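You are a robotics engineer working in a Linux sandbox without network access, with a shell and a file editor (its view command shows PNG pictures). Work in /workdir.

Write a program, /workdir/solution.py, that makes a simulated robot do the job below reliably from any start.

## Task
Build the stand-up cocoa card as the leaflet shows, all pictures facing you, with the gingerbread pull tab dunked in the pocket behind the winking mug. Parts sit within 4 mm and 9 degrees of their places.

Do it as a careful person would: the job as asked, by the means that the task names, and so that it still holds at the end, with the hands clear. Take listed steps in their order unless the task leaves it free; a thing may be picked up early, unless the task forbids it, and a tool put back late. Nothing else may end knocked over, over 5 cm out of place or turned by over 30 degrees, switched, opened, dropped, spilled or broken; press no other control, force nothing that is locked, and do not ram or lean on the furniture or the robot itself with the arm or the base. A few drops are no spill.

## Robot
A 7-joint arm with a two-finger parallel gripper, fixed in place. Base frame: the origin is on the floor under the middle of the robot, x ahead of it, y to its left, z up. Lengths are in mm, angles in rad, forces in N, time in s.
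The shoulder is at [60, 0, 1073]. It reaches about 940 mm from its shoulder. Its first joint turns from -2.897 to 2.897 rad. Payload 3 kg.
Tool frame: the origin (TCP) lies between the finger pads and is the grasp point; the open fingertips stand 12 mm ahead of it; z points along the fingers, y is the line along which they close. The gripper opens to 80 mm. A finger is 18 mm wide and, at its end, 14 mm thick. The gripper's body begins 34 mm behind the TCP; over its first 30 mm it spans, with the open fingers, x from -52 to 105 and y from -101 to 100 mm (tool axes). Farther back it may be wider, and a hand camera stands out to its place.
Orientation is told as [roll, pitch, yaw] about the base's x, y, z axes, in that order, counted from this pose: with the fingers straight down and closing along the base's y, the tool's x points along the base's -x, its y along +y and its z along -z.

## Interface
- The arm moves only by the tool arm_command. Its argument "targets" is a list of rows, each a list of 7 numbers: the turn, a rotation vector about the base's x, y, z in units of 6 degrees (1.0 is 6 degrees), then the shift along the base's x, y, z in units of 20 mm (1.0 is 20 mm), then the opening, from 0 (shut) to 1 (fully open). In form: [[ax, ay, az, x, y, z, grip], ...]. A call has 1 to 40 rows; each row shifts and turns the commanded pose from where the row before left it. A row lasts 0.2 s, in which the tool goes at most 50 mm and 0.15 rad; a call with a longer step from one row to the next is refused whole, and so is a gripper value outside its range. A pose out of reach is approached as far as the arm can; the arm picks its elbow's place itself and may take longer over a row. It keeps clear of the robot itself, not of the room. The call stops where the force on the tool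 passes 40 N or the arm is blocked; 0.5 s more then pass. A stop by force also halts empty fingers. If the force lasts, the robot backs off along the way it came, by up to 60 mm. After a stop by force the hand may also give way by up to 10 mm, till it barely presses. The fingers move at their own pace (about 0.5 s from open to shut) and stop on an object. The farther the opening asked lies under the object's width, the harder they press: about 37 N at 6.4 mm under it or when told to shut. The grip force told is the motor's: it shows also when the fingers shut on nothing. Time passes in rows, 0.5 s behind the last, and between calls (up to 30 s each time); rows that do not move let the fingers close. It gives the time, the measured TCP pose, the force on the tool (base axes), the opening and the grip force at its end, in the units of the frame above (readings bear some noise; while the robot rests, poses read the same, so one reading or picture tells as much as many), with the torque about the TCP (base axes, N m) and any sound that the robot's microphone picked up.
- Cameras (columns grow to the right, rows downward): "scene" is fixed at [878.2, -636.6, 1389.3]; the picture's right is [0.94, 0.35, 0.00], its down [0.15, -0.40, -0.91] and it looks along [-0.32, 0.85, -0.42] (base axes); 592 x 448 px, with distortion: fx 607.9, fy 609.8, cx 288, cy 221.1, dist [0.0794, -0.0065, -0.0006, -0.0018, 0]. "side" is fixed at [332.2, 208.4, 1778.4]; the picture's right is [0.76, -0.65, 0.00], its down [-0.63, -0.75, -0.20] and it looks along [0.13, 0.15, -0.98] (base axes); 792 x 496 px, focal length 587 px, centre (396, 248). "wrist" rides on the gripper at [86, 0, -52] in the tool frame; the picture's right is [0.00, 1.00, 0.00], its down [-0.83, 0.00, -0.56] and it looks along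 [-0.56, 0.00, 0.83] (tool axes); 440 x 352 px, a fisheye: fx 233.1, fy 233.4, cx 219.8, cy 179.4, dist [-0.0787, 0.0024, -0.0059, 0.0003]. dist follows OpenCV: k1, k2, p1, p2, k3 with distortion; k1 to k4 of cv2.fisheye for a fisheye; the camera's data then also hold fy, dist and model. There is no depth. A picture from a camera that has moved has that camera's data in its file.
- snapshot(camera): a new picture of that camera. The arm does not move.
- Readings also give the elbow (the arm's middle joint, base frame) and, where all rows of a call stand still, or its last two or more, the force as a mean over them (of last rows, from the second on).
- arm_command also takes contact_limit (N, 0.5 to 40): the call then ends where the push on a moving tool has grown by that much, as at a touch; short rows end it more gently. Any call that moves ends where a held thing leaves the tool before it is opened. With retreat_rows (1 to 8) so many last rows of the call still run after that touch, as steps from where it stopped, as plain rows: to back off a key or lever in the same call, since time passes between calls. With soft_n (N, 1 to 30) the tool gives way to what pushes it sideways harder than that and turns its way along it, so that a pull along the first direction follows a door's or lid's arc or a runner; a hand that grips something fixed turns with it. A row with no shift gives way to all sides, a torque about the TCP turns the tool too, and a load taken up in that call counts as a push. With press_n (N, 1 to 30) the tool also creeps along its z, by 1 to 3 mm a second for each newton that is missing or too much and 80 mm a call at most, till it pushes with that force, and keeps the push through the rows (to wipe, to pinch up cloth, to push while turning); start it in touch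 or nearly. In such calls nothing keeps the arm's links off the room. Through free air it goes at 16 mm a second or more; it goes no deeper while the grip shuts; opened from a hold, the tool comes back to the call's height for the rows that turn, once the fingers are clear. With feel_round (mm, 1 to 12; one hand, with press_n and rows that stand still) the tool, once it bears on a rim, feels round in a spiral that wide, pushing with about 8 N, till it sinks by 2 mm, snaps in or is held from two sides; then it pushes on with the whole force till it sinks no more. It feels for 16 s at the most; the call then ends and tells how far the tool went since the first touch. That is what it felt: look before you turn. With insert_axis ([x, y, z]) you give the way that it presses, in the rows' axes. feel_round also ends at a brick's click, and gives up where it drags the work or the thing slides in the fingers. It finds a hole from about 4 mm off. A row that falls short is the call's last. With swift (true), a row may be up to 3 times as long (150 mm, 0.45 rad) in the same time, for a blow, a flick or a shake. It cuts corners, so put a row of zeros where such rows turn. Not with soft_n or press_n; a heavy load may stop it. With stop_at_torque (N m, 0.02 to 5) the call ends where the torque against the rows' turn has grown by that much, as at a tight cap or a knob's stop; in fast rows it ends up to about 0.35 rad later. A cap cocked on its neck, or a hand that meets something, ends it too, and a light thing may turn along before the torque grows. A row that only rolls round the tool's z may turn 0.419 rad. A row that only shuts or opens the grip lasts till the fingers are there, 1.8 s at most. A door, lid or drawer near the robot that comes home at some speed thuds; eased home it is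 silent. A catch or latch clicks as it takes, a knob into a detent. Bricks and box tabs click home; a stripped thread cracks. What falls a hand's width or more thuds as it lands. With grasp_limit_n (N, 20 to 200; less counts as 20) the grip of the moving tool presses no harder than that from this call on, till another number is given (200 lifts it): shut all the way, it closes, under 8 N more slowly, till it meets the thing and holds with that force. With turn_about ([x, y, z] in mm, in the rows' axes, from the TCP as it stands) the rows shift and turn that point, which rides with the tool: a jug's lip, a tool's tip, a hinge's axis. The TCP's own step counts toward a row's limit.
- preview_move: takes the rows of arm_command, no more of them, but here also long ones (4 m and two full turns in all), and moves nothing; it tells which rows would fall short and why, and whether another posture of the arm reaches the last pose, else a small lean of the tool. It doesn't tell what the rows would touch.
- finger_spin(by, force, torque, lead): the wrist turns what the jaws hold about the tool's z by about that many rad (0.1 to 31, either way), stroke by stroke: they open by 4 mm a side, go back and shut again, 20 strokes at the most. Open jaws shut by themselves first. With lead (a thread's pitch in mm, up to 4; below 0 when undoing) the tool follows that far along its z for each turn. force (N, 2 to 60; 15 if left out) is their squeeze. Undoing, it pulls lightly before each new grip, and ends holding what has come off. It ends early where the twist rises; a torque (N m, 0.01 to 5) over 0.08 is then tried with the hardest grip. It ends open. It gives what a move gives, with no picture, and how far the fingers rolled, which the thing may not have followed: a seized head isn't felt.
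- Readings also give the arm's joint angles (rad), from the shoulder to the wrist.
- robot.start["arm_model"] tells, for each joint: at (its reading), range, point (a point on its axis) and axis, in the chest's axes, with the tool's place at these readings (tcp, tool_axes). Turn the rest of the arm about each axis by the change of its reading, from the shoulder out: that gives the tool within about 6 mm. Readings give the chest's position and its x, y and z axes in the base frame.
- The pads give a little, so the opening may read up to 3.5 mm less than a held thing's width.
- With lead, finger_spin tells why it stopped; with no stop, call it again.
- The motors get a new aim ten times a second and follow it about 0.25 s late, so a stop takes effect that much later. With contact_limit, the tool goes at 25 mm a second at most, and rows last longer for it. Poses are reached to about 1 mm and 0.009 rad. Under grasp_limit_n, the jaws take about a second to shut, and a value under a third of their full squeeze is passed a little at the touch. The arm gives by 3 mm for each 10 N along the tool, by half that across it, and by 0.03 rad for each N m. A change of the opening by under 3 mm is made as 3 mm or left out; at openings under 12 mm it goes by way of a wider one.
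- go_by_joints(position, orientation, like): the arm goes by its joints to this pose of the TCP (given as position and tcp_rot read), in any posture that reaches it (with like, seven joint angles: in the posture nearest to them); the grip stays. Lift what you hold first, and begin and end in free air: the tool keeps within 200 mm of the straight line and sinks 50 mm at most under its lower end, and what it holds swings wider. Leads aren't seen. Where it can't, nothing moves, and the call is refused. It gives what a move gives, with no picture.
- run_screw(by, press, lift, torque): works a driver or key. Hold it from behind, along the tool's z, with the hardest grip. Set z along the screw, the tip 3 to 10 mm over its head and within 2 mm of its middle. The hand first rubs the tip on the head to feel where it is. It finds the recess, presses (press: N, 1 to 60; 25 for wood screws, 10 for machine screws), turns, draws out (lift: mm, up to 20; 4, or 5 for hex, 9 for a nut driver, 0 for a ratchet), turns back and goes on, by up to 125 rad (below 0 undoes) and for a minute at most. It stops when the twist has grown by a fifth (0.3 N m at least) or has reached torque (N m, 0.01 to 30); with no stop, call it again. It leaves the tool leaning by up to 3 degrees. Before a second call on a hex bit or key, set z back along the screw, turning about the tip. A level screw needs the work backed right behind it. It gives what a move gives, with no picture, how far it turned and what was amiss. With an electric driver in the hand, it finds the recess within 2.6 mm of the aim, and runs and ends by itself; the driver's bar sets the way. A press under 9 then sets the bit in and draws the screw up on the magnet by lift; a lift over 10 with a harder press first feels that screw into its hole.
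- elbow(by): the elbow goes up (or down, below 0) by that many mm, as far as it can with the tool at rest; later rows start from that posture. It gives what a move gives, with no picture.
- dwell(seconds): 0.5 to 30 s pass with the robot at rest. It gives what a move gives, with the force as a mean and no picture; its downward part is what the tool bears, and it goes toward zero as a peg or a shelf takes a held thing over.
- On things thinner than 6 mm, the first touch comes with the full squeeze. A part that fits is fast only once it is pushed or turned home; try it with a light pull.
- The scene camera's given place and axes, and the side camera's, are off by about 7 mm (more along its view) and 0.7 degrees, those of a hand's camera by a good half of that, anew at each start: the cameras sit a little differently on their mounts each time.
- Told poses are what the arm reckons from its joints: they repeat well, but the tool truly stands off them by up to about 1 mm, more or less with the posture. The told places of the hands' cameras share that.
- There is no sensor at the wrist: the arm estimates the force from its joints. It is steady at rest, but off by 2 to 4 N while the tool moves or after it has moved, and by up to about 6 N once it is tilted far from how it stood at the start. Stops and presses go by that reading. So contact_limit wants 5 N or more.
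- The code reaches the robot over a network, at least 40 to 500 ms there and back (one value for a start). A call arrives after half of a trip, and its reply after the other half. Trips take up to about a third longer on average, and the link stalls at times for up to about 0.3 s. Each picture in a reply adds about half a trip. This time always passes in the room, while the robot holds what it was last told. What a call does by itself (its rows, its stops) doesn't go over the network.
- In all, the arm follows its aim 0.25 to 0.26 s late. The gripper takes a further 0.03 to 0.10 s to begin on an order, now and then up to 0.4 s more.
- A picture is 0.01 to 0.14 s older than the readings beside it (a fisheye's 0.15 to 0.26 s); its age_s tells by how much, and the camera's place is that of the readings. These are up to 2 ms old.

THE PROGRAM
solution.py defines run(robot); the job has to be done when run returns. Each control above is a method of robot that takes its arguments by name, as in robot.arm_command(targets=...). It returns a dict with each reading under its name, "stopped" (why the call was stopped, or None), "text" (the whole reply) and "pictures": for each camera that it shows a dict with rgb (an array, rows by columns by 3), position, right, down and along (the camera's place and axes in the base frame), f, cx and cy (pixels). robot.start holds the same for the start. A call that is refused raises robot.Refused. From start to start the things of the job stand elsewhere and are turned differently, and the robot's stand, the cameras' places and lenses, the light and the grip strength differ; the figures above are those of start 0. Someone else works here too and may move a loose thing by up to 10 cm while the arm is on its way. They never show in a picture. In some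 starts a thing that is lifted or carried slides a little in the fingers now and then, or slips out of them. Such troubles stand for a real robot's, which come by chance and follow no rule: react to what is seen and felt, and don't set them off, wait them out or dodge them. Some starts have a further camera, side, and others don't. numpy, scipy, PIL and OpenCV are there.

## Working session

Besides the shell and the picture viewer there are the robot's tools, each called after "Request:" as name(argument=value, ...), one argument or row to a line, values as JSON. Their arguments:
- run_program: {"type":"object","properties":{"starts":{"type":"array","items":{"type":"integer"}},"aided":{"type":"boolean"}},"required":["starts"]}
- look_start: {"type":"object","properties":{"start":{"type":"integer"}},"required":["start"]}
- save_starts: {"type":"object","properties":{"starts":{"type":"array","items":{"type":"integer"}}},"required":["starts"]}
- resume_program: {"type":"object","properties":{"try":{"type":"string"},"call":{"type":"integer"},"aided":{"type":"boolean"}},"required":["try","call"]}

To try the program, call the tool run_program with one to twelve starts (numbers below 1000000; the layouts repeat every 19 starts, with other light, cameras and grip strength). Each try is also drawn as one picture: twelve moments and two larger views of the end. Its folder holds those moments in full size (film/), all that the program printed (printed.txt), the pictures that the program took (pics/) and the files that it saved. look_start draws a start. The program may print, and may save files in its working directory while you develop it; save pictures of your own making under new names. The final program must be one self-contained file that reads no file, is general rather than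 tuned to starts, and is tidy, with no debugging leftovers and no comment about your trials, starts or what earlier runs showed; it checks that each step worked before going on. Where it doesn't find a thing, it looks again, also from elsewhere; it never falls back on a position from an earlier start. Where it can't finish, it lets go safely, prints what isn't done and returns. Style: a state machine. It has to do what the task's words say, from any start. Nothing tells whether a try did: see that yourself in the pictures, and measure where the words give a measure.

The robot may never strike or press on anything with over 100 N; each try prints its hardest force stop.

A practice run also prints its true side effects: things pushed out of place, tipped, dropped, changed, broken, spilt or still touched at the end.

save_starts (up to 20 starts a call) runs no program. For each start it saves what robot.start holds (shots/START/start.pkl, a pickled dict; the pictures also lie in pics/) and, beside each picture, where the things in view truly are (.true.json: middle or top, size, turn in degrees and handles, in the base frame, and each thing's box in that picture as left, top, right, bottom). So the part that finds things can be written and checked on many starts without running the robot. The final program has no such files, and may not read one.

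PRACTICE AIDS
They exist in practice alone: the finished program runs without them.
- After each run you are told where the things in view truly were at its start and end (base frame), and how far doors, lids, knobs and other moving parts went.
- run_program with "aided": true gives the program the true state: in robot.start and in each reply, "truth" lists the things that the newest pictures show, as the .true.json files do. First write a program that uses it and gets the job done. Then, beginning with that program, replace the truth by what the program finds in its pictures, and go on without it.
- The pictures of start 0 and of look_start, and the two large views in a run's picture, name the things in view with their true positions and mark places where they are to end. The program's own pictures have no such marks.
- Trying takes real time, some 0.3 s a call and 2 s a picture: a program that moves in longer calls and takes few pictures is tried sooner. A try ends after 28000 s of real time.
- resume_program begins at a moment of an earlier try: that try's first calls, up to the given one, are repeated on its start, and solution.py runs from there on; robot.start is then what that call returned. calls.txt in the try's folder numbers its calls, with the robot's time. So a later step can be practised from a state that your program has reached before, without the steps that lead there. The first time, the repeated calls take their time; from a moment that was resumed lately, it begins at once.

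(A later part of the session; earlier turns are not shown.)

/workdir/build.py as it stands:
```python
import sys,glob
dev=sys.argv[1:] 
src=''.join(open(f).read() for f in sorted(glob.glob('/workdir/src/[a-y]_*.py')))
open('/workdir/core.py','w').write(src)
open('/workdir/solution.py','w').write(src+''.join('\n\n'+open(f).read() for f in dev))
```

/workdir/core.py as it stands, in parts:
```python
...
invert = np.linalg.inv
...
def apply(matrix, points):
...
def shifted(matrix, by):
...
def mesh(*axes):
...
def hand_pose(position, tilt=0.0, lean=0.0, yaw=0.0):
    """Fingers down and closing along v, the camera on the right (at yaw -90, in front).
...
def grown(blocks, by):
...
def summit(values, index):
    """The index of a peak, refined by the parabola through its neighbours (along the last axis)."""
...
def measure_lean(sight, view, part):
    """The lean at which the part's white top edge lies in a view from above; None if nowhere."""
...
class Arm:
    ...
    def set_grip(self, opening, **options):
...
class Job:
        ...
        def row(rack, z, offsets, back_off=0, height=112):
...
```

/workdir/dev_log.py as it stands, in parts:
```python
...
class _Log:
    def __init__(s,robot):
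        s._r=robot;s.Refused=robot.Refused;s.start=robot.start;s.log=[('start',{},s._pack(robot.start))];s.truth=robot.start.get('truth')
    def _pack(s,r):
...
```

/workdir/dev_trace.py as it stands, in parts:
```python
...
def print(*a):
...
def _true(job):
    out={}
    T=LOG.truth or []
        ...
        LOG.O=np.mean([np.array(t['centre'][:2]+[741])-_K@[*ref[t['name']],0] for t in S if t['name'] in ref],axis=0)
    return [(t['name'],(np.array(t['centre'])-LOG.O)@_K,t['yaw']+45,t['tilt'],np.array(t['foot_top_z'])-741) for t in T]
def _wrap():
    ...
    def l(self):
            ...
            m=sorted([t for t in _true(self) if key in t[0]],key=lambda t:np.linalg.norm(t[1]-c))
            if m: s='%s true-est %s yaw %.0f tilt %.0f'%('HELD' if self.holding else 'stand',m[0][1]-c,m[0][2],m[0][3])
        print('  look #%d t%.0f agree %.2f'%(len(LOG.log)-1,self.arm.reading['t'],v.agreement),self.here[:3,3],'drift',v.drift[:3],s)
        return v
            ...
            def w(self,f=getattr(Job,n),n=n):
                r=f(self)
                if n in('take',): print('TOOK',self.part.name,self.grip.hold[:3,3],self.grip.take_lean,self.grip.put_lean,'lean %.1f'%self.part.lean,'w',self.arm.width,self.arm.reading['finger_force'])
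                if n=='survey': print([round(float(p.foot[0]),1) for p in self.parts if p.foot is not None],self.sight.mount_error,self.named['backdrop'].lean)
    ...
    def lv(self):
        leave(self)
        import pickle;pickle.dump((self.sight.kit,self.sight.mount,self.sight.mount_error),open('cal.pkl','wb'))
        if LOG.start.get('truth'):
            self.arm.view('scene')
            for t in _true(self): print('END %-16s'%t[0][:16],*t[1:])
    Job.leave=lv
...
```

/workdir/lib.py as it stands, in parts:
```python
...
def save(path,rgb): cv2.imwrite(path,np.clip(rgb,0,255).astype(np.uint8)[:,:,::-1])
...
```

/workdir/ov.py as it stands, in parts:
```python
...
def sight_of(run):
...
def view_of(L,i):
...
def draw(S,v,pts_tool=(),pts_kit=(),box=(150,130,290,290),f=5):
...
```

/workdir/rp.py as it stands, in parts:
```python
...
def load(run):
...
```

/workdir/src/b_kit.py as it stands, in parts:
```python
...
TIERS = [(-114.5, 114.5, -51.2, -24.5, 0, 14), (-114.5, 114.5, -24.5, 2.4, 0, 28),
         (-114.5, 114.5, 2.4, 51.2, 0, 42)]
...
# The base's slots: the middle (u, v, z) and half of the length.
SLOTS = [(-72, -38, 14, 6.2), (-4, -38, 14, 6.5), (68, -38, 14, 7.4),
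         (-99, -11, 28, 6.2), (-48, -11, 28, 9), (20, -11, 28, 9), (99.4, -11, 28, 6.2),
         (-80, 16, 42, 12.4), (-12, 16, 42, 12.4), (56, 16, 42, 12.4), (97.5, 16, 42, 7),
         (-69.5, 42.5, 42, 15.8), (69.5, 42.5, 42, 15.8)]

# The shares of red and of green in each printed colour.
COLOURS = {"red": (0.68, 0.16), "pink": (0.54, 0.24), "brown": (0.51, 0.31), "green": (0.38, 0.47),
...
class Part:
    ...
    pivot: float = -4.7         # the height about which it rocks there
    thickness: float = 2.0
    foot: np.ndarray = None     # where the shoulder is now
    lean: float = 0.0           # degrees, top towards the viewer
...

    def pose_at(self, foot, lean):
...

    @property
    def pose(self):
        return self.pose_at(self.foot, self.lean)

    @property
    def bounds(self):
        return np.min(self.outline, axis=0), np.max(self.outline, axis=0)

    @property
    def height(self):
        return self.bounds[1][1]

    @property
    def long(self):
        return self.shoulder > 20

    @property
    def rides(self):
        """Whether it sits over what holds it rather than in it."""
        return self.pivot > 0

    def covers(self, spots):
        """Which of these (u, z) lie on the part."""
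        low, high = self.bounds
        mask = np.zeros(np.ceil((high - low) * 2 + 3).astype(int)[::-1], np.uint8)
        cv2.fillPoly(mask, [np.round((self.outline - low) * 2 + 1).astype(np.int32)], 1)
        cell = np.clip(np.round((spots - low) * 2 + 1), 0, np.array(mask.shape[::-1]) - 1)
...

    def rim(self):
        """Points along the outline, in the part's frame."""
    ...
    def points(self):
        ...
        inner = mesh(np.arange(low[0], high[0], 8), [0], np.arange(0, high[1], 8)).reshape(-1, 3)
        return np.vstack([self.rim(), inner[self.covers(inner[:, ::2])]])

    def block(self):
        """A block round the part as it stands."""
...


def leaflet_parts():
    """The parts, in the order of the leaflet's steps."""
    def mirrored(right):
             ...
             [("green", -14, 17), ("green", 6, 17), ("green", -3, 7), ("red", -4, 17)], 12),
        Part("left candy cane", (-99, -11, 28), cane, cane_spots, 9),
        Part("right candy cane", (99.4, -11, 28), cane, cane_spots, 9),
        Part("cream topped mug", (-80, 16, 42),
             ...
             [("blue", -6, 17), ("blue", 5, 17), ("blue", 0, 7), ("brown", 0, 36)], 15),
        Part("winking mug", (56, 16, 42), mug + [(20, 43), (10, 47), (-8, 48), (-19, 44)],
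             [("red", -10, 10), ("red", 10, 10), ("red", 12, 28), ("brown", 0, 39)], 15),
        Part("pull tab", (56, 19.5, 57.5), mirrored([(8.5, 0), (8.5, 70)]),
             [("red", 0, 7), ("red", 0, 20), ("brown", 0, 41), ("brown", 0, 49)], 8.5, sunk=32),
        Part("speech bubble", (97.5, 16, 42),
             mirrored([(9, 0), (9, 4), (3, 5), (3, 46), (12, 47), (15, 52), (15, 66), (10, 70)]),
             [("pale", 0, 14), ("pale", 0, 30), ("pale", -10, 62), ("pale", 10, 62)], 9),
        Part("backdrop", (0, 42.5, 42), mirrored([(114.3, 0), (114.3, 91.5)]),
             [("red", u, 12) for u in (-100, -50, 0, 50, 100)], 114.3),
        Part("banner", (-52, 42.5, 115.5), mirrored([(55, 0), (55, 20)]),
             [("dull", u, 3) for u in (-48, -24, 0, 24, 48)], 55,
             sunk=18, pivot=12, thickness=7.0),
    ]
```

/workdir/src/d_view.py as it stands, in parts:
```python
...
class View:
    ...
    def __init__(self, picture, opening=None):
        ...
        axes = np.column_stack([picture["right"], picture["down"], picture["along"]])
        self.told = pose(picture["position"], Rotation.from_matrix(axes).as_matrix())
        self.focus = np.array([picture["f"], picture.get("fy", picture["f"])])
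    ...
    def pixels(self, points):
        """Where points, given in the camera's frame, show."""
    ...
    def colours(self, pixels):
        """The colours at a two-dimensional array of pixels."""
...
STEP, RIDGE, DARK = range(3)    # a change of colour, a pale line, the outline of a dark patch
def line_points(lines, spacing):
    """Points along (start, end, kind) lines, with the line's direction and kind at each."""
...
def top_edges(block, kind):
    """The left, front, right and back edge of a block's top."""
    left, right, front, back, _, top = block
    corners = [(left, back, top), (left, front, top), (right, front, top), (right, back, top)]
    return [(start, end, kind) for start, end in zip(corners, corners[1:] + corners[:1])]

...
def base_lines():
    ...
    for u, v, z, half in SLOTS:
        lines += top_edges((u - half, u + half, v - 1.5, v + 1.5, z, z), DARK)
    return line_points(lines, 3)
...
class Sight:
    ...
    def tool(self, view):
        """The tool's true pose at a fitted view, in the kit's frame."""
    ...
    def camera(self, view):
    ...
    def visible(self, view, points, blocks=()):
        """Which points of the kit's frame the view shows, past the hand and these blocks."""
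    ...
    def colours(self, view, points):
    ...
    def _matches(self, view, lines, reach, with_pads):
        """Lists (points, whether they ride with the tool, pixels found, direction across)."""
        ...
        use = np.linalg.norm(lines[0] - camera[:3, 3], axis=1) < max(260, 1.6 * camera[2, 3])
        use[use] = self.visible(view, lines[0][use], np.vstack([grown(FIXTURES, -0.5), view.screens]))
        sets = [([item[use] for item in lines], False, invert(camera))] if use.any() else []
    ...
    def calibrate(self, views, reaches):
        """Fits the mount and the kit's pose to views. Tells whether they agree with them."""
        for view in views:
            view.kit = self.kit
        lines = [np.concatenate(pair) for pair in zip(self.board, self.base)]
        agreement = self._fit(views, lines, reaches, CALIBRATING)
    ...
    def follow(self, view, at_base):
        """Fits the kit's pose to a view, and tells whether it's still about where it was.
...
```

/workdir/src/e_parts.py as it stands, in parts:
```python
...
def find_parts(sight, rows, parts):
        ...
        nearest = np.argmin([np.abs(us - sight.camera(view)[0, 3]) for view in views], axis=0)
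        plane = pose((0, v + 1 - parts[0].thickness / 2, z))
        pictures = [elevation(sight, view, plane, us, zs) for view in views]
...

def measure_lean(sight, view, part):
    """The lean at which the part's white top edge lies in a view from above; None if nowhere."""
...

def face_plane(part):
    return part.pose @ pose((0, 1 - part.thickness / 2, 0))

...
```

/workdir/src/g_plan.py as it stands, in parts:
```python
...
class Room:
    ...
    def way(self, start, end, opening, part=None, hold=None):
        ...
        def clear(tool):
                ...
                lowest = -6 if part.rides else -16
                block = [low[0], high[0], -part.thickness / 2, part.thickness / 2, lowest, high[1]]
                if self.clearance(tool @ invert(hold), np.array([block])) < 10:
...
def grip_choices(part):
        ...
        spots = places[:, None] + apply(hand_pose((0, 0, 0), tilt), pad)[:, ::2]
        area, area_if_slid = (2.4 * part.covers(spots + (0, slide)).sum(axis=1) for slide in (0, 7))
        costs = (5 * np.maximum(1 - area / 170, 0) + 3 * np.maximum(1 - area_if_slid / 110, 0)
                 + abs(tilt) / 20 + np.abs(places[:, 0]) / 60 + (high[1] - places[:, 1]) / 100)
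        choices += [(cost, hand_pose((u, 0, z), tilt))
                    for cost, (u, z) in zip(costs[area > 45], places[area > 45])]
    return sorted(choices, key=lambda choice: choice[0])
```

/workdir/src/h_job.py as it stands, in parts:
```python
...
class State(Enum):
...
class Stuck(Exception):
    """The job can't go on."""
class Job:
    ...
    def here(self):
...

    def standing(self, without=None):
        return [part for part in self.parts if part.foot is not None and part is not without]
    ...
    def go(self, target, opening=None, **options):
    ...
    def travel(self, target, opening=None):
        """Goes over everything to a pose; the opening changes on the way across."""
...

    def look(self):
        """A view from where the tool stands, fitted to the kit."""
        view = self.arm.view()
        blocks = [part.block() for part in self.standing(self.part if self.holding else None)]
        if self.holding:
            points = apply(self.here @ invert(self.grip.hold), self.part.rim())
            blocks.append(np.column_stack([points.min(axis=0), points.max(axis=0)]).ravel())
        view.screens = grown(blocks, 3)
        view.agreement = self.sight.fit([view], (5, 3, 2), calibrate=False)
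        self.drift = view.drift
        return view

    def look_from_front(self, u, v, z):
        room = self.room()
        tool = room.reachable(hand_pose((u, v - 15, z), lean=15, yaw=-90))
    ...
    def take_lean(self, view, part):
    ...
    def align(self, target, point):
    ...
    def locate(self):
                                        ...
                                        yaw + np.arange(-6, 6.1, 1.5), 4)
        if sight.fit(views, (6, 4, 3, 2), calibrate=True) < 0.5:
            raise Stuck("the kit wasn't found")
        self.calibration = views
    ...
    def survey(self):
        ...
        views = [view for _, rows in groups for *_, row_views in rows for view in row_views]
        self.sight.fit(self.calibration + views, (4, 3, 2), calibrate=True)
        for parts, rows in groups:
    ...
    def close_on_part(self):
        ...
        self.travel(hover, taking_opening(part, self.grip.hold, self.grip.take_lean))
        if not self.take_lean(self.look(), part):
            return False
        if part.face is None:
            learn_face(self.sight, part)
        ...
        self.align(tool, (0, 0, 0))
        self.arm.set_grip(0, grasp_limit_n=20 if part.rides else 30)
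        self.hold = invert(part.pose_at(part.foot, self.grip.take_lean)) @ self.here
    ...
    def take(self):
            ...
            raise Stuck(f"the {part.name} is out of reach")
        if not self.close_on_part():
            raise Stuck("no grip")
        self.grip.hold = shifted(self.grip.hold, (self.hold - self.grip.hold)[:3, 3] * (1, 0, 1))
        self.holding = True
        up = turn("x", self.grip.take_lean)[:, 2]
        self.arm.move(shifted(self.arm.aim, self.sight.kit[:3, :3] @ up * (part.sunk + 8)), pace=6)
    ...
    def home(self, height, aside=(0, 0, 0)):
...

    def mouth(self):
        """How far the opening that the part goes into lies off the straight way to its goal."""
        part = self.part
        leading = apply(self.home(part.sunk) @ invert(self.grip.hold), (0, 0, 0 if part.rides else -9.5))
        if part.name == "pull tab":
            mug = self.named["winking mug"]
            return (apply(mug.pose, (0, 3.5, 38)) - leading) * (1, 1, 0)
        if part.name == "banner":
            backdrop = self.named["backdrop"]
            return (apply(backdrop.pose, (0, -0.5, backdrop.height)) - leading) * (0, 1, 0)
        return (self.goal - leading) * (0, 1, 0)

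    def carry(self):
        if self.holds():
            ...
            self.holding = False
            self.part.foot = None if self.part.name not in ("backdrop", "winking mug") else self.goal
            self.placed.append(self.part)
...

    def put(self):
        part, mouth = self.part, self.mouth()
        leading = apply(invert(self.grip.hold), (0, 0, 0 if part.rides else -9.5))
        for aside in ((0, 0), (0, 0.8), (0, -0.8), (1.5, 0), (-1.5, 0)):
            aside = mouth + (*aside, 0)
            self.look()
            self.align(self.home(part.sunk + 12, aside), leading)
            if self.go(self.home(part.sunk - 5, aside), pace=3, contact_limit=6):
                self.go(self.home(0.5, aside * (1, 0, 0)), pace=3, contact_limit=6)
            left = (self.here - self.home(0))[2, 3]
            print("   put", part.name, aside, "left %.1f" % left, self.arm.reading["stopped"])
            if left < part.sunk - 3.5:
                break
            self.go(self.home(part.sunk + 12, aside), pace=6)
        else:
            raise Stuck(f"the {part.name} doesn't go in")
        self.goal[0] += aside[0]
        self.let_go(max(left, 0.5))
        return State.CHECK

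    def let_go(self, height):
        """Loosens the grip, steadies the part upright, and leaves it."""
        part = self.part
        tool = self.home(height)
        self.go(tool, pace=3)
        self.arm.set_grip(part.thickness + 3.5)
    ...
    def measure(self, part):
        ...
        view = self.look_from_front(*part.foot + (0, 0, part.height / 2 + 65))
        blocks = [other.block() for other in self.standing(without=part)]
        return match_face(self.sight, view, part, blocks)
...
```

View /workdir/v/a.png

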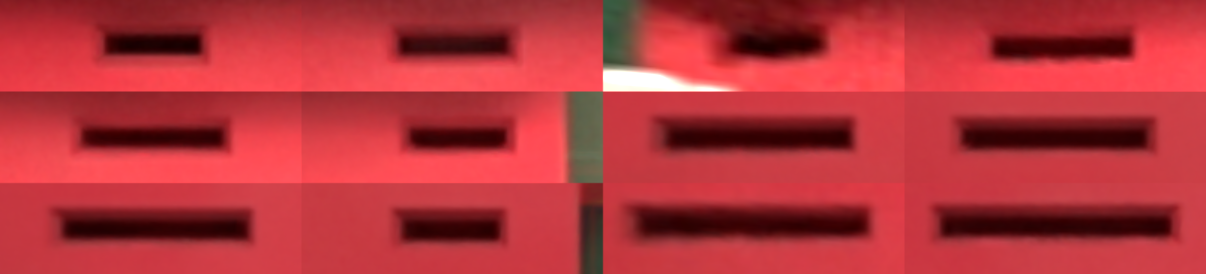

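```bash
cd /workdir && python3 - <<'E'
s=open('src/d_view.py').read()
s=s.replace("v - 1.5, v + 1.5, z, z), DARK)","v - 1.5, v + 1.5, 0, z - 0.8), DARK)")
open('src/d_view.py','w').write(s)
s=open('src/b_kit.py').read()
a=s.index('SLOTS = [');b=s.index('# The shares of red')
s=s[:a]+'''SLOTS = [(-72, -38, 14, 6.1), (-4, -38, 14, 6.2), (68, -38, 14, 7.2),
         (-99.5, -11, 28, 6.2), (-48, -11, 28, 9), (20, -11, 28, 9), (99.5, -11, 28, 6.2),
         (-80, 16, 42, 12), (-12, 16, 42, 12), (56, 16, 42, 12), (97, 16, 42, 6.2),
         (-70, 43, 42, 15), (70, 43, 42, 15)]

'''+s[b:]
open('src/b_kit.py','w').write(s)
E
python3 build.py; cat > t15.py <<'E'
from ov import *
lines=top_edges(TIERS[-1],STEP)+top_edges(TIERS[0],STEP)[:3]+top_edges(TIERS[1],STEP)[:3]
for u,v,z,h in SLOTS: lines+=top_edges((u-h,u+h,v-1.5,v+1.5,0,z-0.8),DARK)
res=[[] for l in lines]
for run in ('010_start13','010_start16','010_start11','010_start9'):
  L=load(run);S=sight_of(run)
  for i in [i for i,(n,k,r) in enumerate(L) if n=='snapshot' and k['camera']=='wrist']:
    v=view_of(L,i);c=apply(invert(S.kit),v.told[:3,3]);tr=L[i][2]['truth']
    if abs(c[0])>210 or c[2]>230 or v.opening>50: continue
    P=[(np.array(t['centre'])-S.kit[:3,3])@S.kit[:3,:3] for t in tr if 'base' not in t['name'] and 'board' not in t['name']]
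    v.screens=np.array([(p[0]-25,p[0]+25,p[1]-5,p[1]+5,p[2]-32,p[2]+32) for p in P]+[[0]*6])
    S.follow(v,False);k1=S.kit;S.follow(v,True);d=invert(k1)@S.kit
    if i%7==0: print(run,i,np.array(v.agreement),d[:2,3],'%.1f'%(d[1,0]*1e3))
    C=invert(S.camera(v))
    for j,l in enumerate(lines):
        (m,*_),n=S._matches(v,line_points([l],3),2.5,False) if S.visible(v,np.array([np.mean(l[:2],0)])).all() else ([None],0),
        if m is None or not len(m) : continue
E
python3 - <<'E'
s=open('/workdir/t15.py').read()
s=s[:s.index("        (m,*_),n=")]+'''        ms,n=S._matches(v,line_points([l],3),2.5,False)
        if not ms or not len(ms[0][0]): continue
        pts,_,pix,ac=ms[0];ax=np.array([1.,0,0]) if l[0][0]==l[1][0] else np.array([0,1.,0])
        p0=v.pixels(apply(C,pts));g=((v.pixels(apply(C,pts+ax*.1))-p0)*ac).sum(1)/.1
        ok=np.abs(g)>1.2;res[j]+=list((((pix-p0)*ac).sum(1)/g)[ok])
f=lambda r:'%.2f(%d)'%(np.median(r),len(r)) if r else '-'
print('top',*map(f,res[:4]));print('t0',*map(f,res[4:7]));print('t1',*map(f,res[7:10]))
for j,s in enumerate(SLOTS): print(s,*map(f,res[10+4*j:14+4*j]))
'''
open('/workdir/t15.py','w').write(s)
E
python3 t15.py
```

```text
010_start13 77 [0.86 0.99] [-0.56 -0.44] 1.3
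010_start13 126 [0.87 0.99] [-0.17 -0.49] 1.3
010_start13 154 [0.88 0.96] [-0.28 -0.72] -0.8
010_start13 175 [0.79 0.98] [-0.2  -0.85] -0.2
010_start13 210 [0.87 1.  ] [-0.7  -0.68] 0.8
010_start13 245 [0.85 0.96] [-0.28 -0.67] 1.0
010_start16 77 [0.84 1.  ] [-0.48 -0.78] -0.9
010_start16 112 [0.83 0.71] [-0.43 -0.58] 1.3
010_start16 140 [0.87 0.97] [-0.21 -0.78] -1.3
010_start16 210 [0.82 0.98] [-0.53 -0.81] 0.1
010_start16 238 [0.87 0.98] [-0.6 -0.7] 0.1
010_start16 280 [0.88 0.92] [-0.21 -0.72] -0.8
010_start11 119 [0.84 0.86] [-0.71  0.46] -2.4
010_start11 133 [0.77 1.  ] [0.05 1.03] -0.6
010_start11 161 [0.78 0.99] [0.19 0.99] -0.2
010_start11 203 [0.8  0.98] [-1.22  0.86] -0.5
010_start11 280 [0.87 0.99] [-0.18  0.68] -2.5
010_start9 105 [0.87 0.97] [-0.06 -0.6 ] -2.0
010_start9 154 [0.8  0.96] [-0.19 -0.79] -1.5
top -0.06(72) 0.01(3587) -0.03(486) 0.01(2273)
t0 0.03(62) 0.07(1739) 0.05(265)
t1 -0.04(18) -0.08(3152) 0.04(232)
(-72, -38, 14, 6.1) - - - -
(-4, -38, 14, 6.2) - - - -
(68, -38, 14, 7.2) - - - -
(-99.5, -11, 28, 6.2) - - - -
(-48, -11, 28, 9) - - - -
(20, -11, 28, 9) - - - -
(99.5, -11, 28, 6.2) - - - -
(-80, 16, 42, 12) - - - -
(-12, 16, 42, 12) - - - -
(56, 16, 42, 12) - - - -
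(97, 16, 42, 6.2) - - - -
(-70, 43, 42, 15) - - - -
(70, 43, 42, 15) - - - -
```

```bash
cd /workdir && sed -i 's/grown(FIXTURES, -0.5), view.screens/grown(FIXTURES, -1), view.screens/' src/d_view.py && python3 build.py && python3 t15.py | tail -22
```

```text
010_start11 133 [0.77 0.63] [0.05 1.03] -0.6
010_start11 161 [0.78 0.67] [0.2  0.99] -0.2
010_start11 203 [0.77 0.68] [-1.21  0.86] -0.5
010_start11 280 [0.87 0.66] [-0.2   0.68] -2.4
010_start9 105 [0.87 0.65] [-0.06 -0.6 ] -2.0
010_start9 154 [0.78 0.67] [-0.19 -0.78] -1.5
top -0.06(72) 0.01(3587) -0.03(486) 0.01(2272)
t0 0.03(62) 0.07(1739) 0.05(265)
t1 -0.04(18) -0.08(3150) 0.04(232)
(-72, -38, 14, 6.1) - - - -
(-4, -38, 14, 6.2) - - - -
(68, -38, 14, 7.2) 1.29(3) - -1.00(2) -1.10(1)
(-99.5, -11, 28, 6.2) - - - -
(-48, -11, 28, 9) - - - -
(20, -11, 28, 9) -0.16(2) - -1.04(3) -
(99.5, -11, 28, 6.2) 0.37(1) - -0.94(5) -
(-80, 16, 42, 12) 1.45(1) - -1.81(1) -
(-12, 16, 42, 12) 1.16(2) - -1.08(4) -
(56, 16, 42, 12) 1.13(1) - -1.14(5) -
(97, 16, 42, 6.2) 0.04(2) - -1.07(6) -
(-70, 43, 42, 15) 1.60(1) - - -
(70, 43, 42, 15) 0.93(11) - -1.24(8) -
```

```bash
cd /workdir && python3 - <<'E'
s=open('src/d_view.py').read()
s=s.replace('''    """The left, front, right and back edge of a block's top."""''','''    """The right, front, left and back edge of a block's top."""''')
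s=s.replace("corners = [(left, back, top), (left, front, top), (right, front, top), (right, back, top)]\n    return","corners = [(right, back, top), (right, front, top), (left, front, top), (left, back, top)]\n    return")
open('src/d_view.py','w').write(s)
E
python3 build.py && python3 t15.py | tail -22
```

```text
010_start11 133 [0.77 0.84] [0.11 1.04] -1.0
010_start11 161 [0.78 0.83] [0.17 1.  ] -0.1
010_start11 203 [0.77 0.82] [-1.22  0.88] -0.6
010_start11 280 [0.87 0.87] [-0.39  0.69] -2.5
010_start9 105 [0.87 0.82] [-0.05 -0.61] -2.2
010_start9 154 [0.78 0.84] [-0.19 -0.78] -1.5
top -0.04(486) 0.01(3586) -0.03(71) 0.00(2276)
t0 0.04(265) 0.08(1740) 0.03(62)
t1 0.04(232) -0.08(3149) -0.03(18)
(-72, -38, 14, 6.1) - - - -
(-4, -38, 14, 6.2) 0.26(17) 0.32(32) -0.22(23) -0.02(32)
(68, -38, 14, 7.2) 0.57(18) 0.07(40) -0.04(27) 0.01(40)
(-99.5, -11, 28, 6.2) - 0.01(5) - -0.09(10)
(-48, -11, 28, 9) 0.83(24) -0.02(48) -0.06(24) -0.14(48)
(20, -11, 28, 9) 0.83(56) 0.11(178) -0.14(76) -0.12(179)
(99.5, -11, 28, 6.2) 0.85(45) 0.08(112) 0.23(84) -0.11(112)
(-80, 16, 42, 12) 0.86(69) 0.08(221) -0.31(39) 1.28(227)
(-12, 16, 42, 12) 0.52(115) 0.05(449) -0.60(123) 0.96(420)
(56, 16, 42, 12) 0.81(95) 0.07(383) -0.31(117) 0.92(353)
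(97, 16, 42, 6.2) 0.50(116) 0.05(173) -0.19(114) 0.87(164)
(-70, 43, 42, 15) 0.71(93) -0.00(324) -0.34(45) 1.24(304)
(70, 43, 42, 15) 0.81(91) -0.05(342) -0.46(111) 1.07(265)
```

```bash
cd /workdir && python3 - <<'E'
s=open('src/d_view.py').read()
s=s.replace("lines += top_edges((u - half, u + half, v - 1.5, v + 1.5, 0, z - 0.8), DARK)","lines += top_edges((u - half - 0.5, u + half + 0.5, v - 1.5, v + 1.5, 0, z - 0.5), DARK)[:3]")
open('src/d_view.py','w').write(s)
E
python3 build.py; cat > t16.py <<'E'
from ov import *
import re
parts=leaflet_parts();P={p.name:p for p in parts}
ims=[]
for run,i in (('010_start11',295),('010_start13',275)):
    L=load(run);S=sight_of(run);v=view_of(L,i);S.follow(v,False)
    p=P['winking mug'];p.foot=np.array([-258.8,-70,13]);print(measure_lean(S,v,p));p.lean=-3.5 if 0 else measure_lean(S,v,p) or 0
    pk=np.array([(u,7.2,38) for u in np.arange(-14,14.1,2)]+[(14,7.2,z) for z in np.arange(6,38,4)])
    ims.append(draw(S,v,(),apply(p.pose,np.vstack([p.rim()[::2],pk])),box=(170,150,250,280),f=7))
a=np.hstack(ims)
# held parts: strip along the predicted edge, in the plane z = tab bottom
strips=[]
for run in ('010_start13','010_start16','010_start9'):
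  L=load(run);S=sight_of(run);row=[]
  for l in open(f'runs/{run}/trace.txt'):
    if l.startswith('TOOK'):
        name=l[5:l.index(' [')];h=np.array(l[l.index('[')+1:l.index(']')].split(),float);first=True
    if 'HELD' in l and first:
        first=False;i=int(re.search(r'#(\d+)',l)[1]);v=view_of(L,i);p=P[name]
        R=L[i-1][2]['tcp_rot'];T=invert(S.kit)@pose(L[i-1][2]['position'],Rotation.from_euler('xyz',R).as_matrix()@np.diag([-1,1,-1.]))
        tilt=round(np.degrees(np.arctan2(T[2,0],T[0,0]))/6)*6
        M=invert(S.eye)@invert(hand_pose(h,tilt))
        G=mesh(np.arange(-4,4.01,.2),np.arange(25,-10,-.2),[-9.5])[:,:,0][...,[1,0,2]].transpose(1,0,2)
        im=v.colours(v.pixels(apply(M,G)));im[::25,:3]=255;row.append(im)
  while len(row)<9: row.append(row[0]*0)
  strips.append(np.hstack(row))
b=cv2.resize(np.hstack(strips),None,fx=1.0,fy=2);W=max(a.shape[1],b.shape[1])
pad=lambda x:np.pad(x,((0,0),(0,W-x.shape[1]),(0,0)))
save('v/a.png',np.vstack([pad(a),pad(b)]))
E
python3 t16.py
```

```text
-2.7948280809177923
-2.9506002280472106
```

View /workdir/v/a.png

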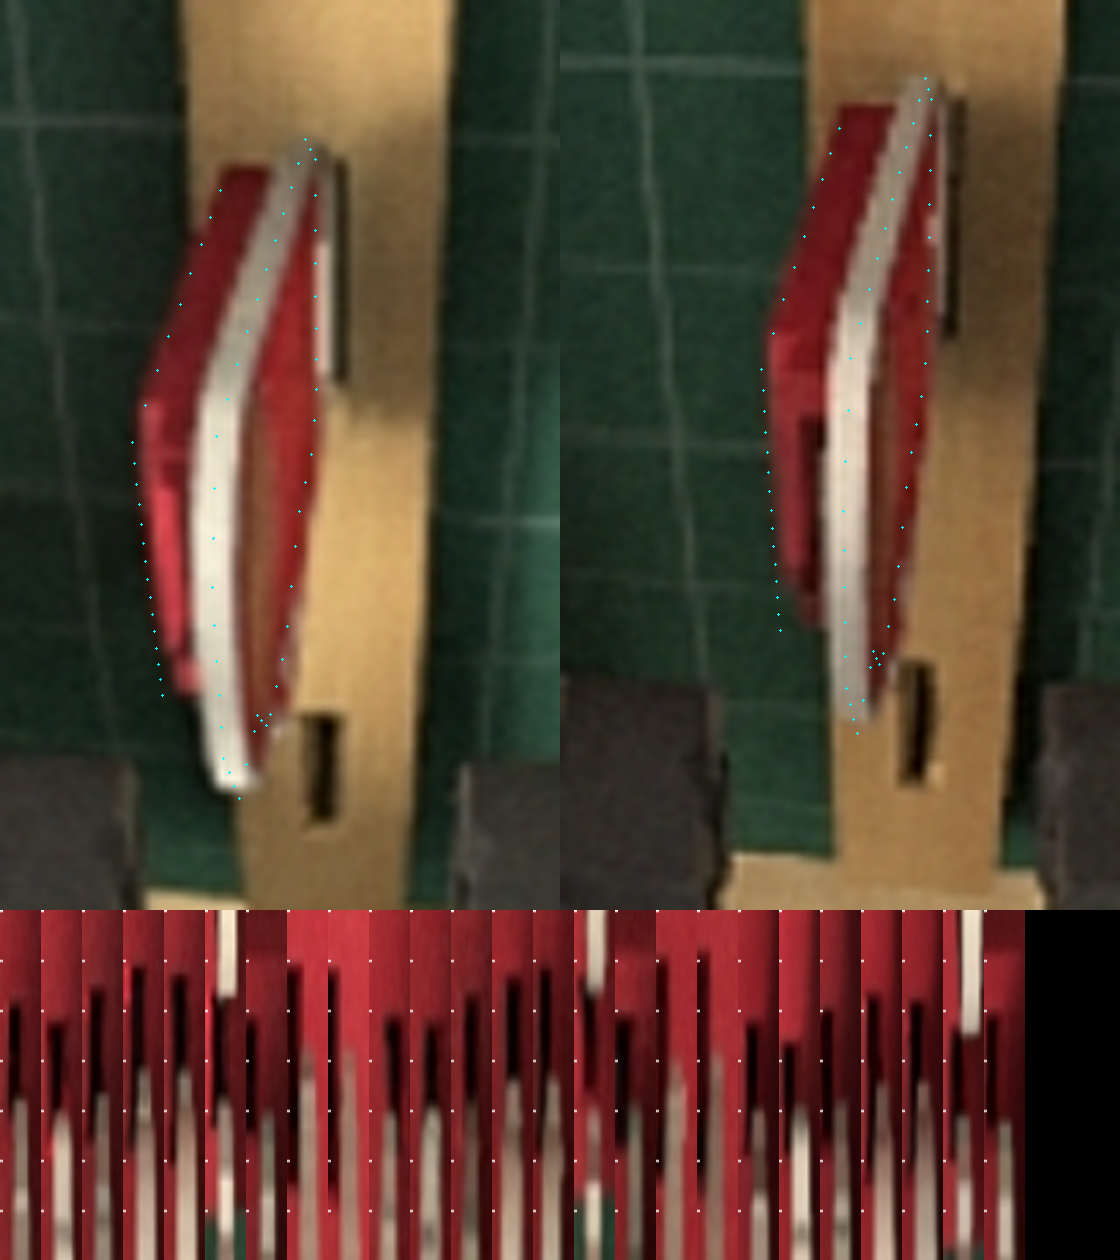

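```bash
cd /workdir && python3 - <<'E'
s=open('src/b_kit.py').read()
s=s.replace("""    thickness: float = 2.0
""","""    faces: tuple = (-1, 1)      # v of its front and back where it is gripped
    pocket: list = None         # the outline of a pocket on its back
""")
s=s.replace("""    @property
    def long(self):""","""    @property
    def thickness(self):
        return self.faces[1] - self.faces[0]

    @property
    def sheet(self):
        \"\"\"The v of its printed sheet.\"\"\"
        return self.faces[0] + 1

    @property
    def corner(self):
        \"\"\"The right end of its lowest edge.\"\"\"
        if self.rides or not self.slot:
            return np.array([self.shoulder, self.sheet, 0.0 if self.rides else -9.5])
        return np.array([self.slot[0] + self.slot[3] - 0.8 - self.place[0], self.sheet, -9.5])

    @property
    def slot(self):
        \"\"\"The slot that it goes into; of two, the right one.\"\"\"
        slots = [slot for slot in SLOTS if slot[1:3] == self.place[1:]
                 and abs(slot[0] - self.place[0]) < self.shoulder]
        return slots[-1] if slots else None

    @property
    def long(self):""")
s=s.replace("""        \"\"\"Which of these (u, z) lie on the part.\"\"\"
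        low, high = self.bounds
""","""        \"\"\"Which of these (u, z) lie on the part, or within an outline on it.\"\"\"
        low, high = self.bounds
""").replace("def covers(self, spots):","def covers(self, spots, outline=None):").replace("np.round((self.outline - low) * 2 + 1)","np.round(((outline or self.outline) - low) * 2 + 1)")
s=s.replace("""        return np.vstack([self.rim(), inner[self.covers(inner[:, ::2])]])
""","""        points = np.vstack([self.rim(), inner[self.covers(inner[:, ::2])]])
        return np.vstack([points + (0, v, 0) for v in {self.sheet, self.faces[1] - 1}])
""")
a=s.index("    def block(self):");b=s.index("def leaflet_parts")
s=s[:a]+'''    def block(self, where):
        """A block round the part at a pose."""
        points = apply(where, self.points())
        return grown(np.column_stack([points.min(axis=0), points.max(axis=0)]), 1)[0]


'''+s[b:]
s=s.replace('''("brown", 0, 39)], 15),''','''("brown", 0, 39)], 15,
             faces=(-1, 7.2), pocket=mirrored([(14, 6), (14, 38)])),''')
s=s.replace("pivot=12, thickness=7.0","pivot=12, faces=(-3.5, 3.5)")
s=s.replace("(-99, -11, 28), cane","(-99.5, -11, 28), cane").replace("(99.4, -11, 28)","(99.5, -11, 28)").replace("(97.5, 16, 42)","(97, 16, 42)").replace("(0, 42.5, 42)","(0, 43, 42)").replace("(-52, 42.5, 115.5)","(-52, 42.5, 115.5)")
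open('src/b_kit.py','w').write(s)

s=open('src/e_parts.py').read()
s=s.replace("v + 1 - parts[0].thickness / 2","v + parts[0].sheet").replace("(0, 1 - part.thickness / 2, 0)","(0, part.sheet, 0)")
a=s.index("def measure_lean");b=s.index("def face_plane")
s=s[:a]+'''def paleness(sight, view, points):
    """How much points look like the cut edge of card, which is white or, in shade, grey."""
    colours = sight.colours(view, points) + 10
    return np.log(colours.min(axis=-1) ** 1.3 / colours.max(axis=-1))


def measure_lean(sight, view, part):
    """The lean at which the part's cut edge lies in a view from above; None if nowhere."""
    rim = part.rim() + (0, part.sheet, 0)
    rim = rim[rim[:, 2] > (part.height - 1 if part.long else part.height / 2)]
    leans = np.arange(-9, 9.1, 0.2)
    points = np.stack([apply(part.pose_at(part.foot, lean), rim) for lean in leans])
    seen = sight.visible(view, points.reshape(-1, 3)).reshape(points.shape[:2])
    front, edge, back = (paleness(sight, view, points + (0, v, 0)) for v in (-2.3, 0, 2.3))
    ridge = ((edge - np.maximum(front, back)) * seen).sum(axis=1) / max(seen.sum(axis=1).max(), 1)
    ridge = gaussian_filter1d(ridge, 30 / part.height / 0.2)
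    if ridge.max() < 0.15:
        return None
    return leans[0] + 0.2 * summit(ridge, ridge.argmax())


def measure_sag(sight, view, part, where):
    """How much lower than at this pose the part is, by where its edge ends; None if unclear."""
    sags = np.arange(-10, 22, 0.25)
    points = apply(where, part.corner - mesh([0], (-0.4, 0, 0.4), sags)[0])
    if not sight.visible(view, points[1]).all():
        return None
    pale = paleness(sight, view, points).mean(axis=0)
    ends = -gaussian_filter1d(pale, 4, order=1) * 10 * (np.maximum.accumulate(pale) - pale < 0.8)
    if ends.max() < 0.25:
        return None
    return sags[0] + 0.25 * summit(ends, ends.argmax())


'''+s[b:]
open('src/e_parts.py','w').write(s)

s=open('src/g_plan.py').read()
s=s.replace("-part.thickness / 2, part.thickness / 2, lowest","*part.faces, lowest")
s=s.replace("part.covers(spots + (0, slide))","part.covers(spots + (0, slide), part.pocket)")
s=s.replace("hand_pose((u, 0, z), tilt))\n","hand_pose((u, np.mean(part.faces), z), tilt))\n")
open('src/g_plan.py','w').write(s)
E
python3 build.py; cat > t17.py <<'E'
from ov import *
import re
parts=leaflet_parts();P={p.name:p for p in parts}
for run in ('010_start13','010_start16','010_start9','010_start11'):
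  L=load(run);S=sight_of(run);o=[];ll=[];prev=None
  for l in open(f'runs/{run}/trace.txt'):
    if l.startswith('TOOK'):
        name=l[5:l.index(' [')];h=np.array(l[l.index('[')+1:l.index(']')].split(),float);first=True
        i=int(re.search(r'#(\d+)',prev)[1]);v=view_of(L,i);S.follow(v,False);p=P[name]
        c=S.tool(v)[:3,3];p.foot=np.array([c[0]-h[0],min((-150,-85,-70),key=lambda x:abs(x-c[1]-3)),13]);x=measure_lean(S,v,p)
        ll.append('%s/%s'%('None' if x is None else '%.1f'%x,prev.split()[-1]))
    if 'HELD' in l and first:
        first=False;i=int(re.search(r'#(\d+)',l)[1]);v=view_of(L,i);p=P[name];S.follow(v,True);T=S.tool(v)
        tilt=round(np.degrees(np.arctan2(T[2,0],T[0,0]))/6)*6
        x=measure_sag(S,v,p,T@invert(hand_pose(h,tilt)))
        o.append('%s/%.1f'%('None' if x is None else '%.1f'%x,-float(re.search(r'true-est \[([^\]]*)',l)[1].split()[2])))
    prev=l
  print('sag',*o);print('lean',*ll)
E
python3 t17.py
```

```text
sag 0.9/0.3 -0.9/-0.4 0.4/-0.3 1.4/1.4 1.6/0.4 0.9/-0.2 -0.6/-0.2 0.6/0.5 0.2/0.3
lean -0.7/0 -0.2/0 -0.3/0 -0.3/0 -0.2/0 -0.1/0 -0.2/0 -0.1/0 None/0
sag -0.4/-0.1 0.1/-0.7 -0.6/-0.1 0.2/1.0 0.5/-0.6 -0.4/0.2 0.4/-0.8 -1.4/-0.7 -0.6/-0.2
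lean None/0 -0.3/0 -0.5/0 -0.1/0 -0.1/0 -0.5/0 -0.4/0 -0.2/0 -0.1/0
sag -0.4/-0.1 0.1/0.3 -0.4/-0.2 -0.4/0.1 -0.1/0.1 -1.1/-0.1 -1.6/0.1
lean -0.5/0 -0.6/0 -0.8/0 -0.1/0 -0.1/0 -0.4/0 -0.5/0
sag -0.6/-0.0 0.9/3.2 -0.2/-0.7 2.7/2.6 -0.6/-0.4 -2.3/-1.6 -1.7/-0.8 -1.4/0.8 -1.1/-0.1
lean -0.3/0 -0.1/0 -0.1/0 -0.1/0 0.0/0 0.0/0 0.0/0 None/0 0.1/0
```

```bash
cd /workdir && cat > t18.py <<'E'
from ov import *
import re
parts=leaflet_parts();P={p.name:p for p in parts}
def ml(sight,view,part,mode):
    rim = part.rim() + (0, part.sheet, 0)
    rim = rim[rim[:, 2] > (part.height - 1 if part.long else part.height / 2)]
    if mode&1:
        e=apply(invert(part.pose),sight.camera(view)[:3,3]);t=np.roll(part.rim(),-1,0)-part.rim();n=np.c_[t[:,2],0*t[:,0],-t[:,0]];r=part.rim()
        rim=r[(((e-r)*n).sum(1)>0)&(r[:,2]>part.height/2)]+(0,part.sheet,0)
    leans = np.arange(-9, 9.1, 0.2)
    points = np.stack([apply(part.pose_at(part.foot, lean), rim) for lean in leans])
    seen = sight.visible(view, points.reshape(-1, 3)).reshape(points.shape[:2])
    front, edge, back = (paleness(sight, view, points + (0, v, 0)) for v in (-2.3, 0, 2.3))
    side=(front+back)/2 if mode&2 else np.maximum(front,back)
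    ridge = ((edge - side) * seen).sum(axis=1) / max(seen.sum(axis=1).max(), 1)
    ridge = gaussian_filter1d(ridge, 15 / part.height / 0.2)
    return leans[0] + 0.2 * summit(ridge, ridge.argmax()),ridge.max()
R={m:[] for m in range(4)};F={m:[] for m in range(4)}
for run in ('010_start13','010_start16','010_start9','010_start11'):
  L=load(run);S=sight_of(run);prev=None
  for l in open(f'runs/{run}/trace.txt'):
    if l.startswith('TOOK'):
        name=l[5:l.index(' [')];h=np.array(l[l.index('[')+1:l.index(']')].split(),float);first=True
        i=int(re.search(r'#(\d+)',prev)[1]);v=view_of(L,i);S.follow(v,False);p=P[name]
        c=S.tool(v)[:3,3];p.foot=np.array([c[0]-h[0],min((-150,-85,-70),key=lambda x:abs(x-c[1]-3)),13])
        for m in R:R[m].append(ml(S,v,p,m))
        p.foot=p.foot+(0,14,0)
        for m in R:F[m].append(ml(S,v,p,m))
    if l.startswith('   check'):
        i=int(re.search(r'#(\d+)',pp)[1]);v=view_of(L,i);S.follow(v,True);p.foot=np.array(p.place,float)
        for m in R:R[m].append(ml(S,v,p,m))
    pp=prev;prev=l
for m in R:
    r=np.array(R[m]);f=np.array(F[m]);print(m,np.sort(r[:,1])[:8],np.sort(f[:,1])[-6:],np.sort(r[:,0])[[0,1,2,3,-4,-3,-2,-1]])
E
python3 t18.py
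```

```text
0 [0.12 0.17 0.18 0.19 0.21 0.22 0.25 0.25] [0.06 0.07 0.07 0.08 0.09 0.09] [-3.17 -0.95 -0.87 -0.8   0.38  0.39  0.41  0.53]
1 [0.16 0.25 0.27 0.27 0.27 0.29 0.3  0.3 ] [0.06 0.07 0.07 0.09 0.09 0.1 ] [-2.92 -0.82 -0.74 -0.73  0.33  0.4   0.41  0.53]
2 [0.3  0.3  0.31 0.31 0.32 0.33 0.34 0.37] [0.14 0.14 0.18 0.18 0.2  0.2 ] [-3.53 -1.03 -0.87 -0.72  0.26  0.26  0.27  0.38]
3 [0.33 0.34 0.37 0.37 0.38 0.38 0.38 0.38] [0.14 0.15 0.18 0.18 0.2  0.21] [-3.43 -0.9  -0.77 -0.76  0.28  0.31  0.32  0.38]
```

```bash
cd /workdir && python3 - <<'E'
s=open('src/e_parts.py').read()
a=s.index("def measure_lean");b=s.index("def measure_sag")
s=s[:a]+'''def measure_lean(sight, view, part):
    """The lean at which the part's cut edge lies in a view from above; None if nowhere."""
    rim = part.rim() + (0, part.sheet, 0)
    outwards = np.cross((0, -1, 0), rim - np.roll(rim, -1, axis=0))
    towards_eye = apply(invert(part.pose), sight.camera(view)[:3, 3]) - rim
    rim = rim[((outwards * towards_eye).sum(axis=1) > 0) & (rim[:, 2] > part.height / 2)]
    leans = np.arange(-9, 9.1, 0.2)
    points = np.stack([apply(part.pose_at(part.foot, lean), rim) for lean in leans])
    seen = sight.visible(view, points.reshape(-1, 3)).reshape(points.shape[:2])
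    front, edge, back = (paleness(sight, view, points + (0, v, 0)) for v in (-2.3, 0, 2.3))
    ridge = ((edge - (front + back) / 2) * seen).sum(axis=1) / max(seen.sum(axis=1).max(), 1)
    ridge = gaussian_filter1d(ridge, 75 / part.height)
    if ridge.max() < 0.25:
        return None
    return leans[0] + 0.2 * summit(ridge, ridge.argmax())


'''+s[b:]
open('src/e_parts.py','w').write(s)

s=open('src/h_job.py').read()
a=s.index("    def look(self):");b=s.index("    def look_from_front")
s=s[:a]+'''    def look(self):
        """A view from where the tool stands, fitted to the kit."""
        view = self.arm.view()
        blocks = [part.block(part.pose) for part in self.standing(self.part if self.holding else None)]
        if self.holding:
            blocks.append(self.part.block(self.held))
        view.screens = grown(blocks, 2)
        u, v, _ = self.here[:3, 3]
        if not self.sight.follow(view, at_base=abs(u) < 150 and v > -100):
            raise Stuck("the kit has moved")
        self.drift = view.drift
        return view

'''+s[b:]
s=s.replace('''    def standing(self''','''    @property
    def held(self):
        """The pose of the part in the fingers."""
        return self.here @ invert(self.grip.hold)

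    def standing(self''')
s=s.replace('''        if sight.fit(views, (6, 4, 3, 2), calibrate=True) < 0.5:
''','''        if not sight.calibrate(views, (6, 4, 3, 2)):
''').replace("self.sight.fit(self.calibration + views, (4, 3, 2), calibrate=True)","""for view in views:
            view.drift = np.zeros(6)
        self.sight.calibrate(self.calibration + views, (5, 4, 3, 2))""")
s=s.replace('''        if not self.take_lean(self.look(), part):
            return False
''','''        if not self.take_lean(self.look(), part):
            print("Not seen:", part.name)
''')
s=s.replace("grasp_limit_n=20 if part.rides else 30","grasp_limit_n=20 if part.thickness > 2 else 200")
s=s.replace('''        if not self.close_on_part():
            raise Stuck("no grip")
''','''        if not self.close_on_part():
            print("Not held:", part.name, self.arm.width)
            self.arm.set_grip(part.thickness + 10)
            return State.TAKE
''')
a=s.index("    def mouth(self):");b=s.index("    def carry(self)")
s=s[:a]+'''    def mouth(self):
        """How far the opening that the part goes into lies off the straight way to its goal."""
        part = self.part
        leading = apply(self.home(part.sunk) @ invert(self.grip.hold), (0, 0, part.corner[2]))
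        if part.name == "pull tab":
            mug = self.named["winking mug"]
            return (apply(mug.pose, (0, 3.5, 38)) - leading) * (1, 1, 0)
        if part.name == "banner":
            backdrop = self.named["backdrop"]
            return (apply(backdrop.pose, (0, -0.5, backdrop.height)) - leading) * (0, 1, 0)
        return (self.goal - leading) * (0, 1, 0)

'''+s[b:]
a=s.index("    def put(self):");b=s.index("    def let_go")
s=s[:a]+'''    def put(self):
        part, stops = self.part, [0]
        for aside in ((0, 0), (0, -0.8), (0, 0.8), (1.3, 0), (-1.3, 0), (0, -4), (0, 0)):
            view = self.look()
            sag = None if part.long else measure_sag(self.sight, view, part, self.held)
            print("   sag", sag)
            if sag is not None and abs(sag) > 1.5:
                self.grip.hold = shifted(self.grip.hold, (0, 0, sag))
            aside = self.mouth() + (*aside, 0)
            self.align(self.home(part.sunk + 12, aside), apply(invert(self.grip.hold), (0, 0, part.corner[2])))
            if self.go(self.home(part.sunk - 5, aside), pace=3, contact_limit=6):
                self.go(self.home(0.5, aside * (1, 0, 0)), pace=3, contact_limit=6)
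            left = (self.here - self.home(0))[2, 3]
            print("   put", part.name, aside, "left %.1f" % left, (self.arm.reading["stopped"] or "")[:17])
            if left < max(0.6 * part.sunk, max(stops) - 6):
                break
            stops.append(left)
            self.go(self.home(part.sunk + 12, aside), pace=6)
        else:
            raise Stuck(f"the {part.name} doesn't go in")
        self.goal[0] += aside[0]
        self.let_go(max(left, 0.5))
        return State.CHECK

'''+s[b:]
s=s.replace("other.block() for","other.block(other.pose) for")
s=s.replace('''            self.part.foot = None if''','''            for k in range(2):
                self.travel(hand_pose(self.here[:3, 3] * (1, 1, 0) + (0, -20 * k, 150), yaw=-90 * k), 60)
                self.look()
            print("LOST", [t for t in _true(self) if self.part.name.split()[-2:][0] in t[0]])
            self.part.foot = None if''')
open('src/h_job.py','w').write(s)
s=open('dev_trace.py').read()
s=s.replace("print('  look #%d t%.0f agree %.2f'%(len(LOG.log)-1,self.arm.reading['t'],v.agreement),self.here[:3,3],'drift',v.drift[:3],s)","LOG.looks.append((len(LOG.log)-1,v.kit,v.drift,self.sight.mount_error,p and p.name,self.holding and self.grip.hold.copy()))\n        print('  #%d t%.0f'%(len(LOG.log)-1,self.arm.reading['t']),np.array(v.agreement),np.round(self.here[:3,3],1),s)")
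s=s.replace("m[0][1]-c,m[0][2],m[0][3])","np.round(m[0][5]-c,1),m[0][2],m[0][3])")
s=s.replace("np.array(t['foot_top_z'])-741) for t in T]","np.array(t['foot_top_z'])-741,apply(invert(job.sight.kit),t['centre'])) for t in T]")
s=s.replace("self.sight.mount_error),open('cal.pkl'","self.sight.mount_error,LOG.looks),open('cal.pkl'").replace("print('END %-16s'%t[0][:16],*t[1:])","print('END %-16s'%t[0][:16],np.round(t[1]-B,1),*t[2:5])").replace("            for t in _true(self): print('END","            B=([t[1]*(1,1,0) for t in _true(self) if 'base' in t[0]]+[0])[0]\n            for t in _true(self): print('END")
s=s.replace("self.grip.hold[:3,3],","np.round(self.grip.hold[:3,3],1),'tilt %.0f'%np.degrees(np.arctan2(self.grip.hold[2,0],self.grip.hold[0,0])),")
open('dev_trace.py','w').write(s)
s=open('dev_log.py').read()
s=s.replace("s._r=robot;","s._r=robot;s.looks=[];")
open('dev_log.py','w').write(s)
E
python3 build.py dev_trace.py dev_log.py; python3 t17.py
```

```text
sag 0.9/0.3 -0.9/-0.4 0.4/-0.3 1.4/1.4 1.6/0.4 0.9/-0.2 -0.6/-0.2 0.6/0.5 0.2/0.3
lean -0.3/0 -0.0/0 -0.3/0 -0.1/0 -0.2/0 -0.1/0 -0.1/0 0.0/0 -0.1/0
sag -0.4/-0.1 0.1/-0.7 -0.6/-0.1 0.2/1.0 0.5/-0.6 -0.4/0.2 0.4/-0.8 -1.4/-0.7 -0.6/-0.2
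lean -0.1/0 -0.4/0 -0.5/0 0.0/0 -0.0/0 -0.6/0 -0.5/0 -0.2/0 -0.2/0
sag -0.4/-0.1 0.1/0.3 -0.4/-0.2 -0.4/0.1 -0.1/0.1 -1.1/-0.1 -1.6/0.1
lean -0.2/0 -0.7/0 -0.8/0 -0.0/0 -0.0/0 -0.2/0 -0.4/0
sag -0.6/-0.0 0.9/3.2 -0.2/-0.7 2.7/2.6 -0.6/-0.4 -2.3/-1.6 -1.7/-0.8 -1.4/0.8 -1.1/-0.1
lean 0.1/0 0.1/0 0.1/0 0.0/0 0.2/0 0.1/0 0.3/0 -0.1/0 0.1/0
```

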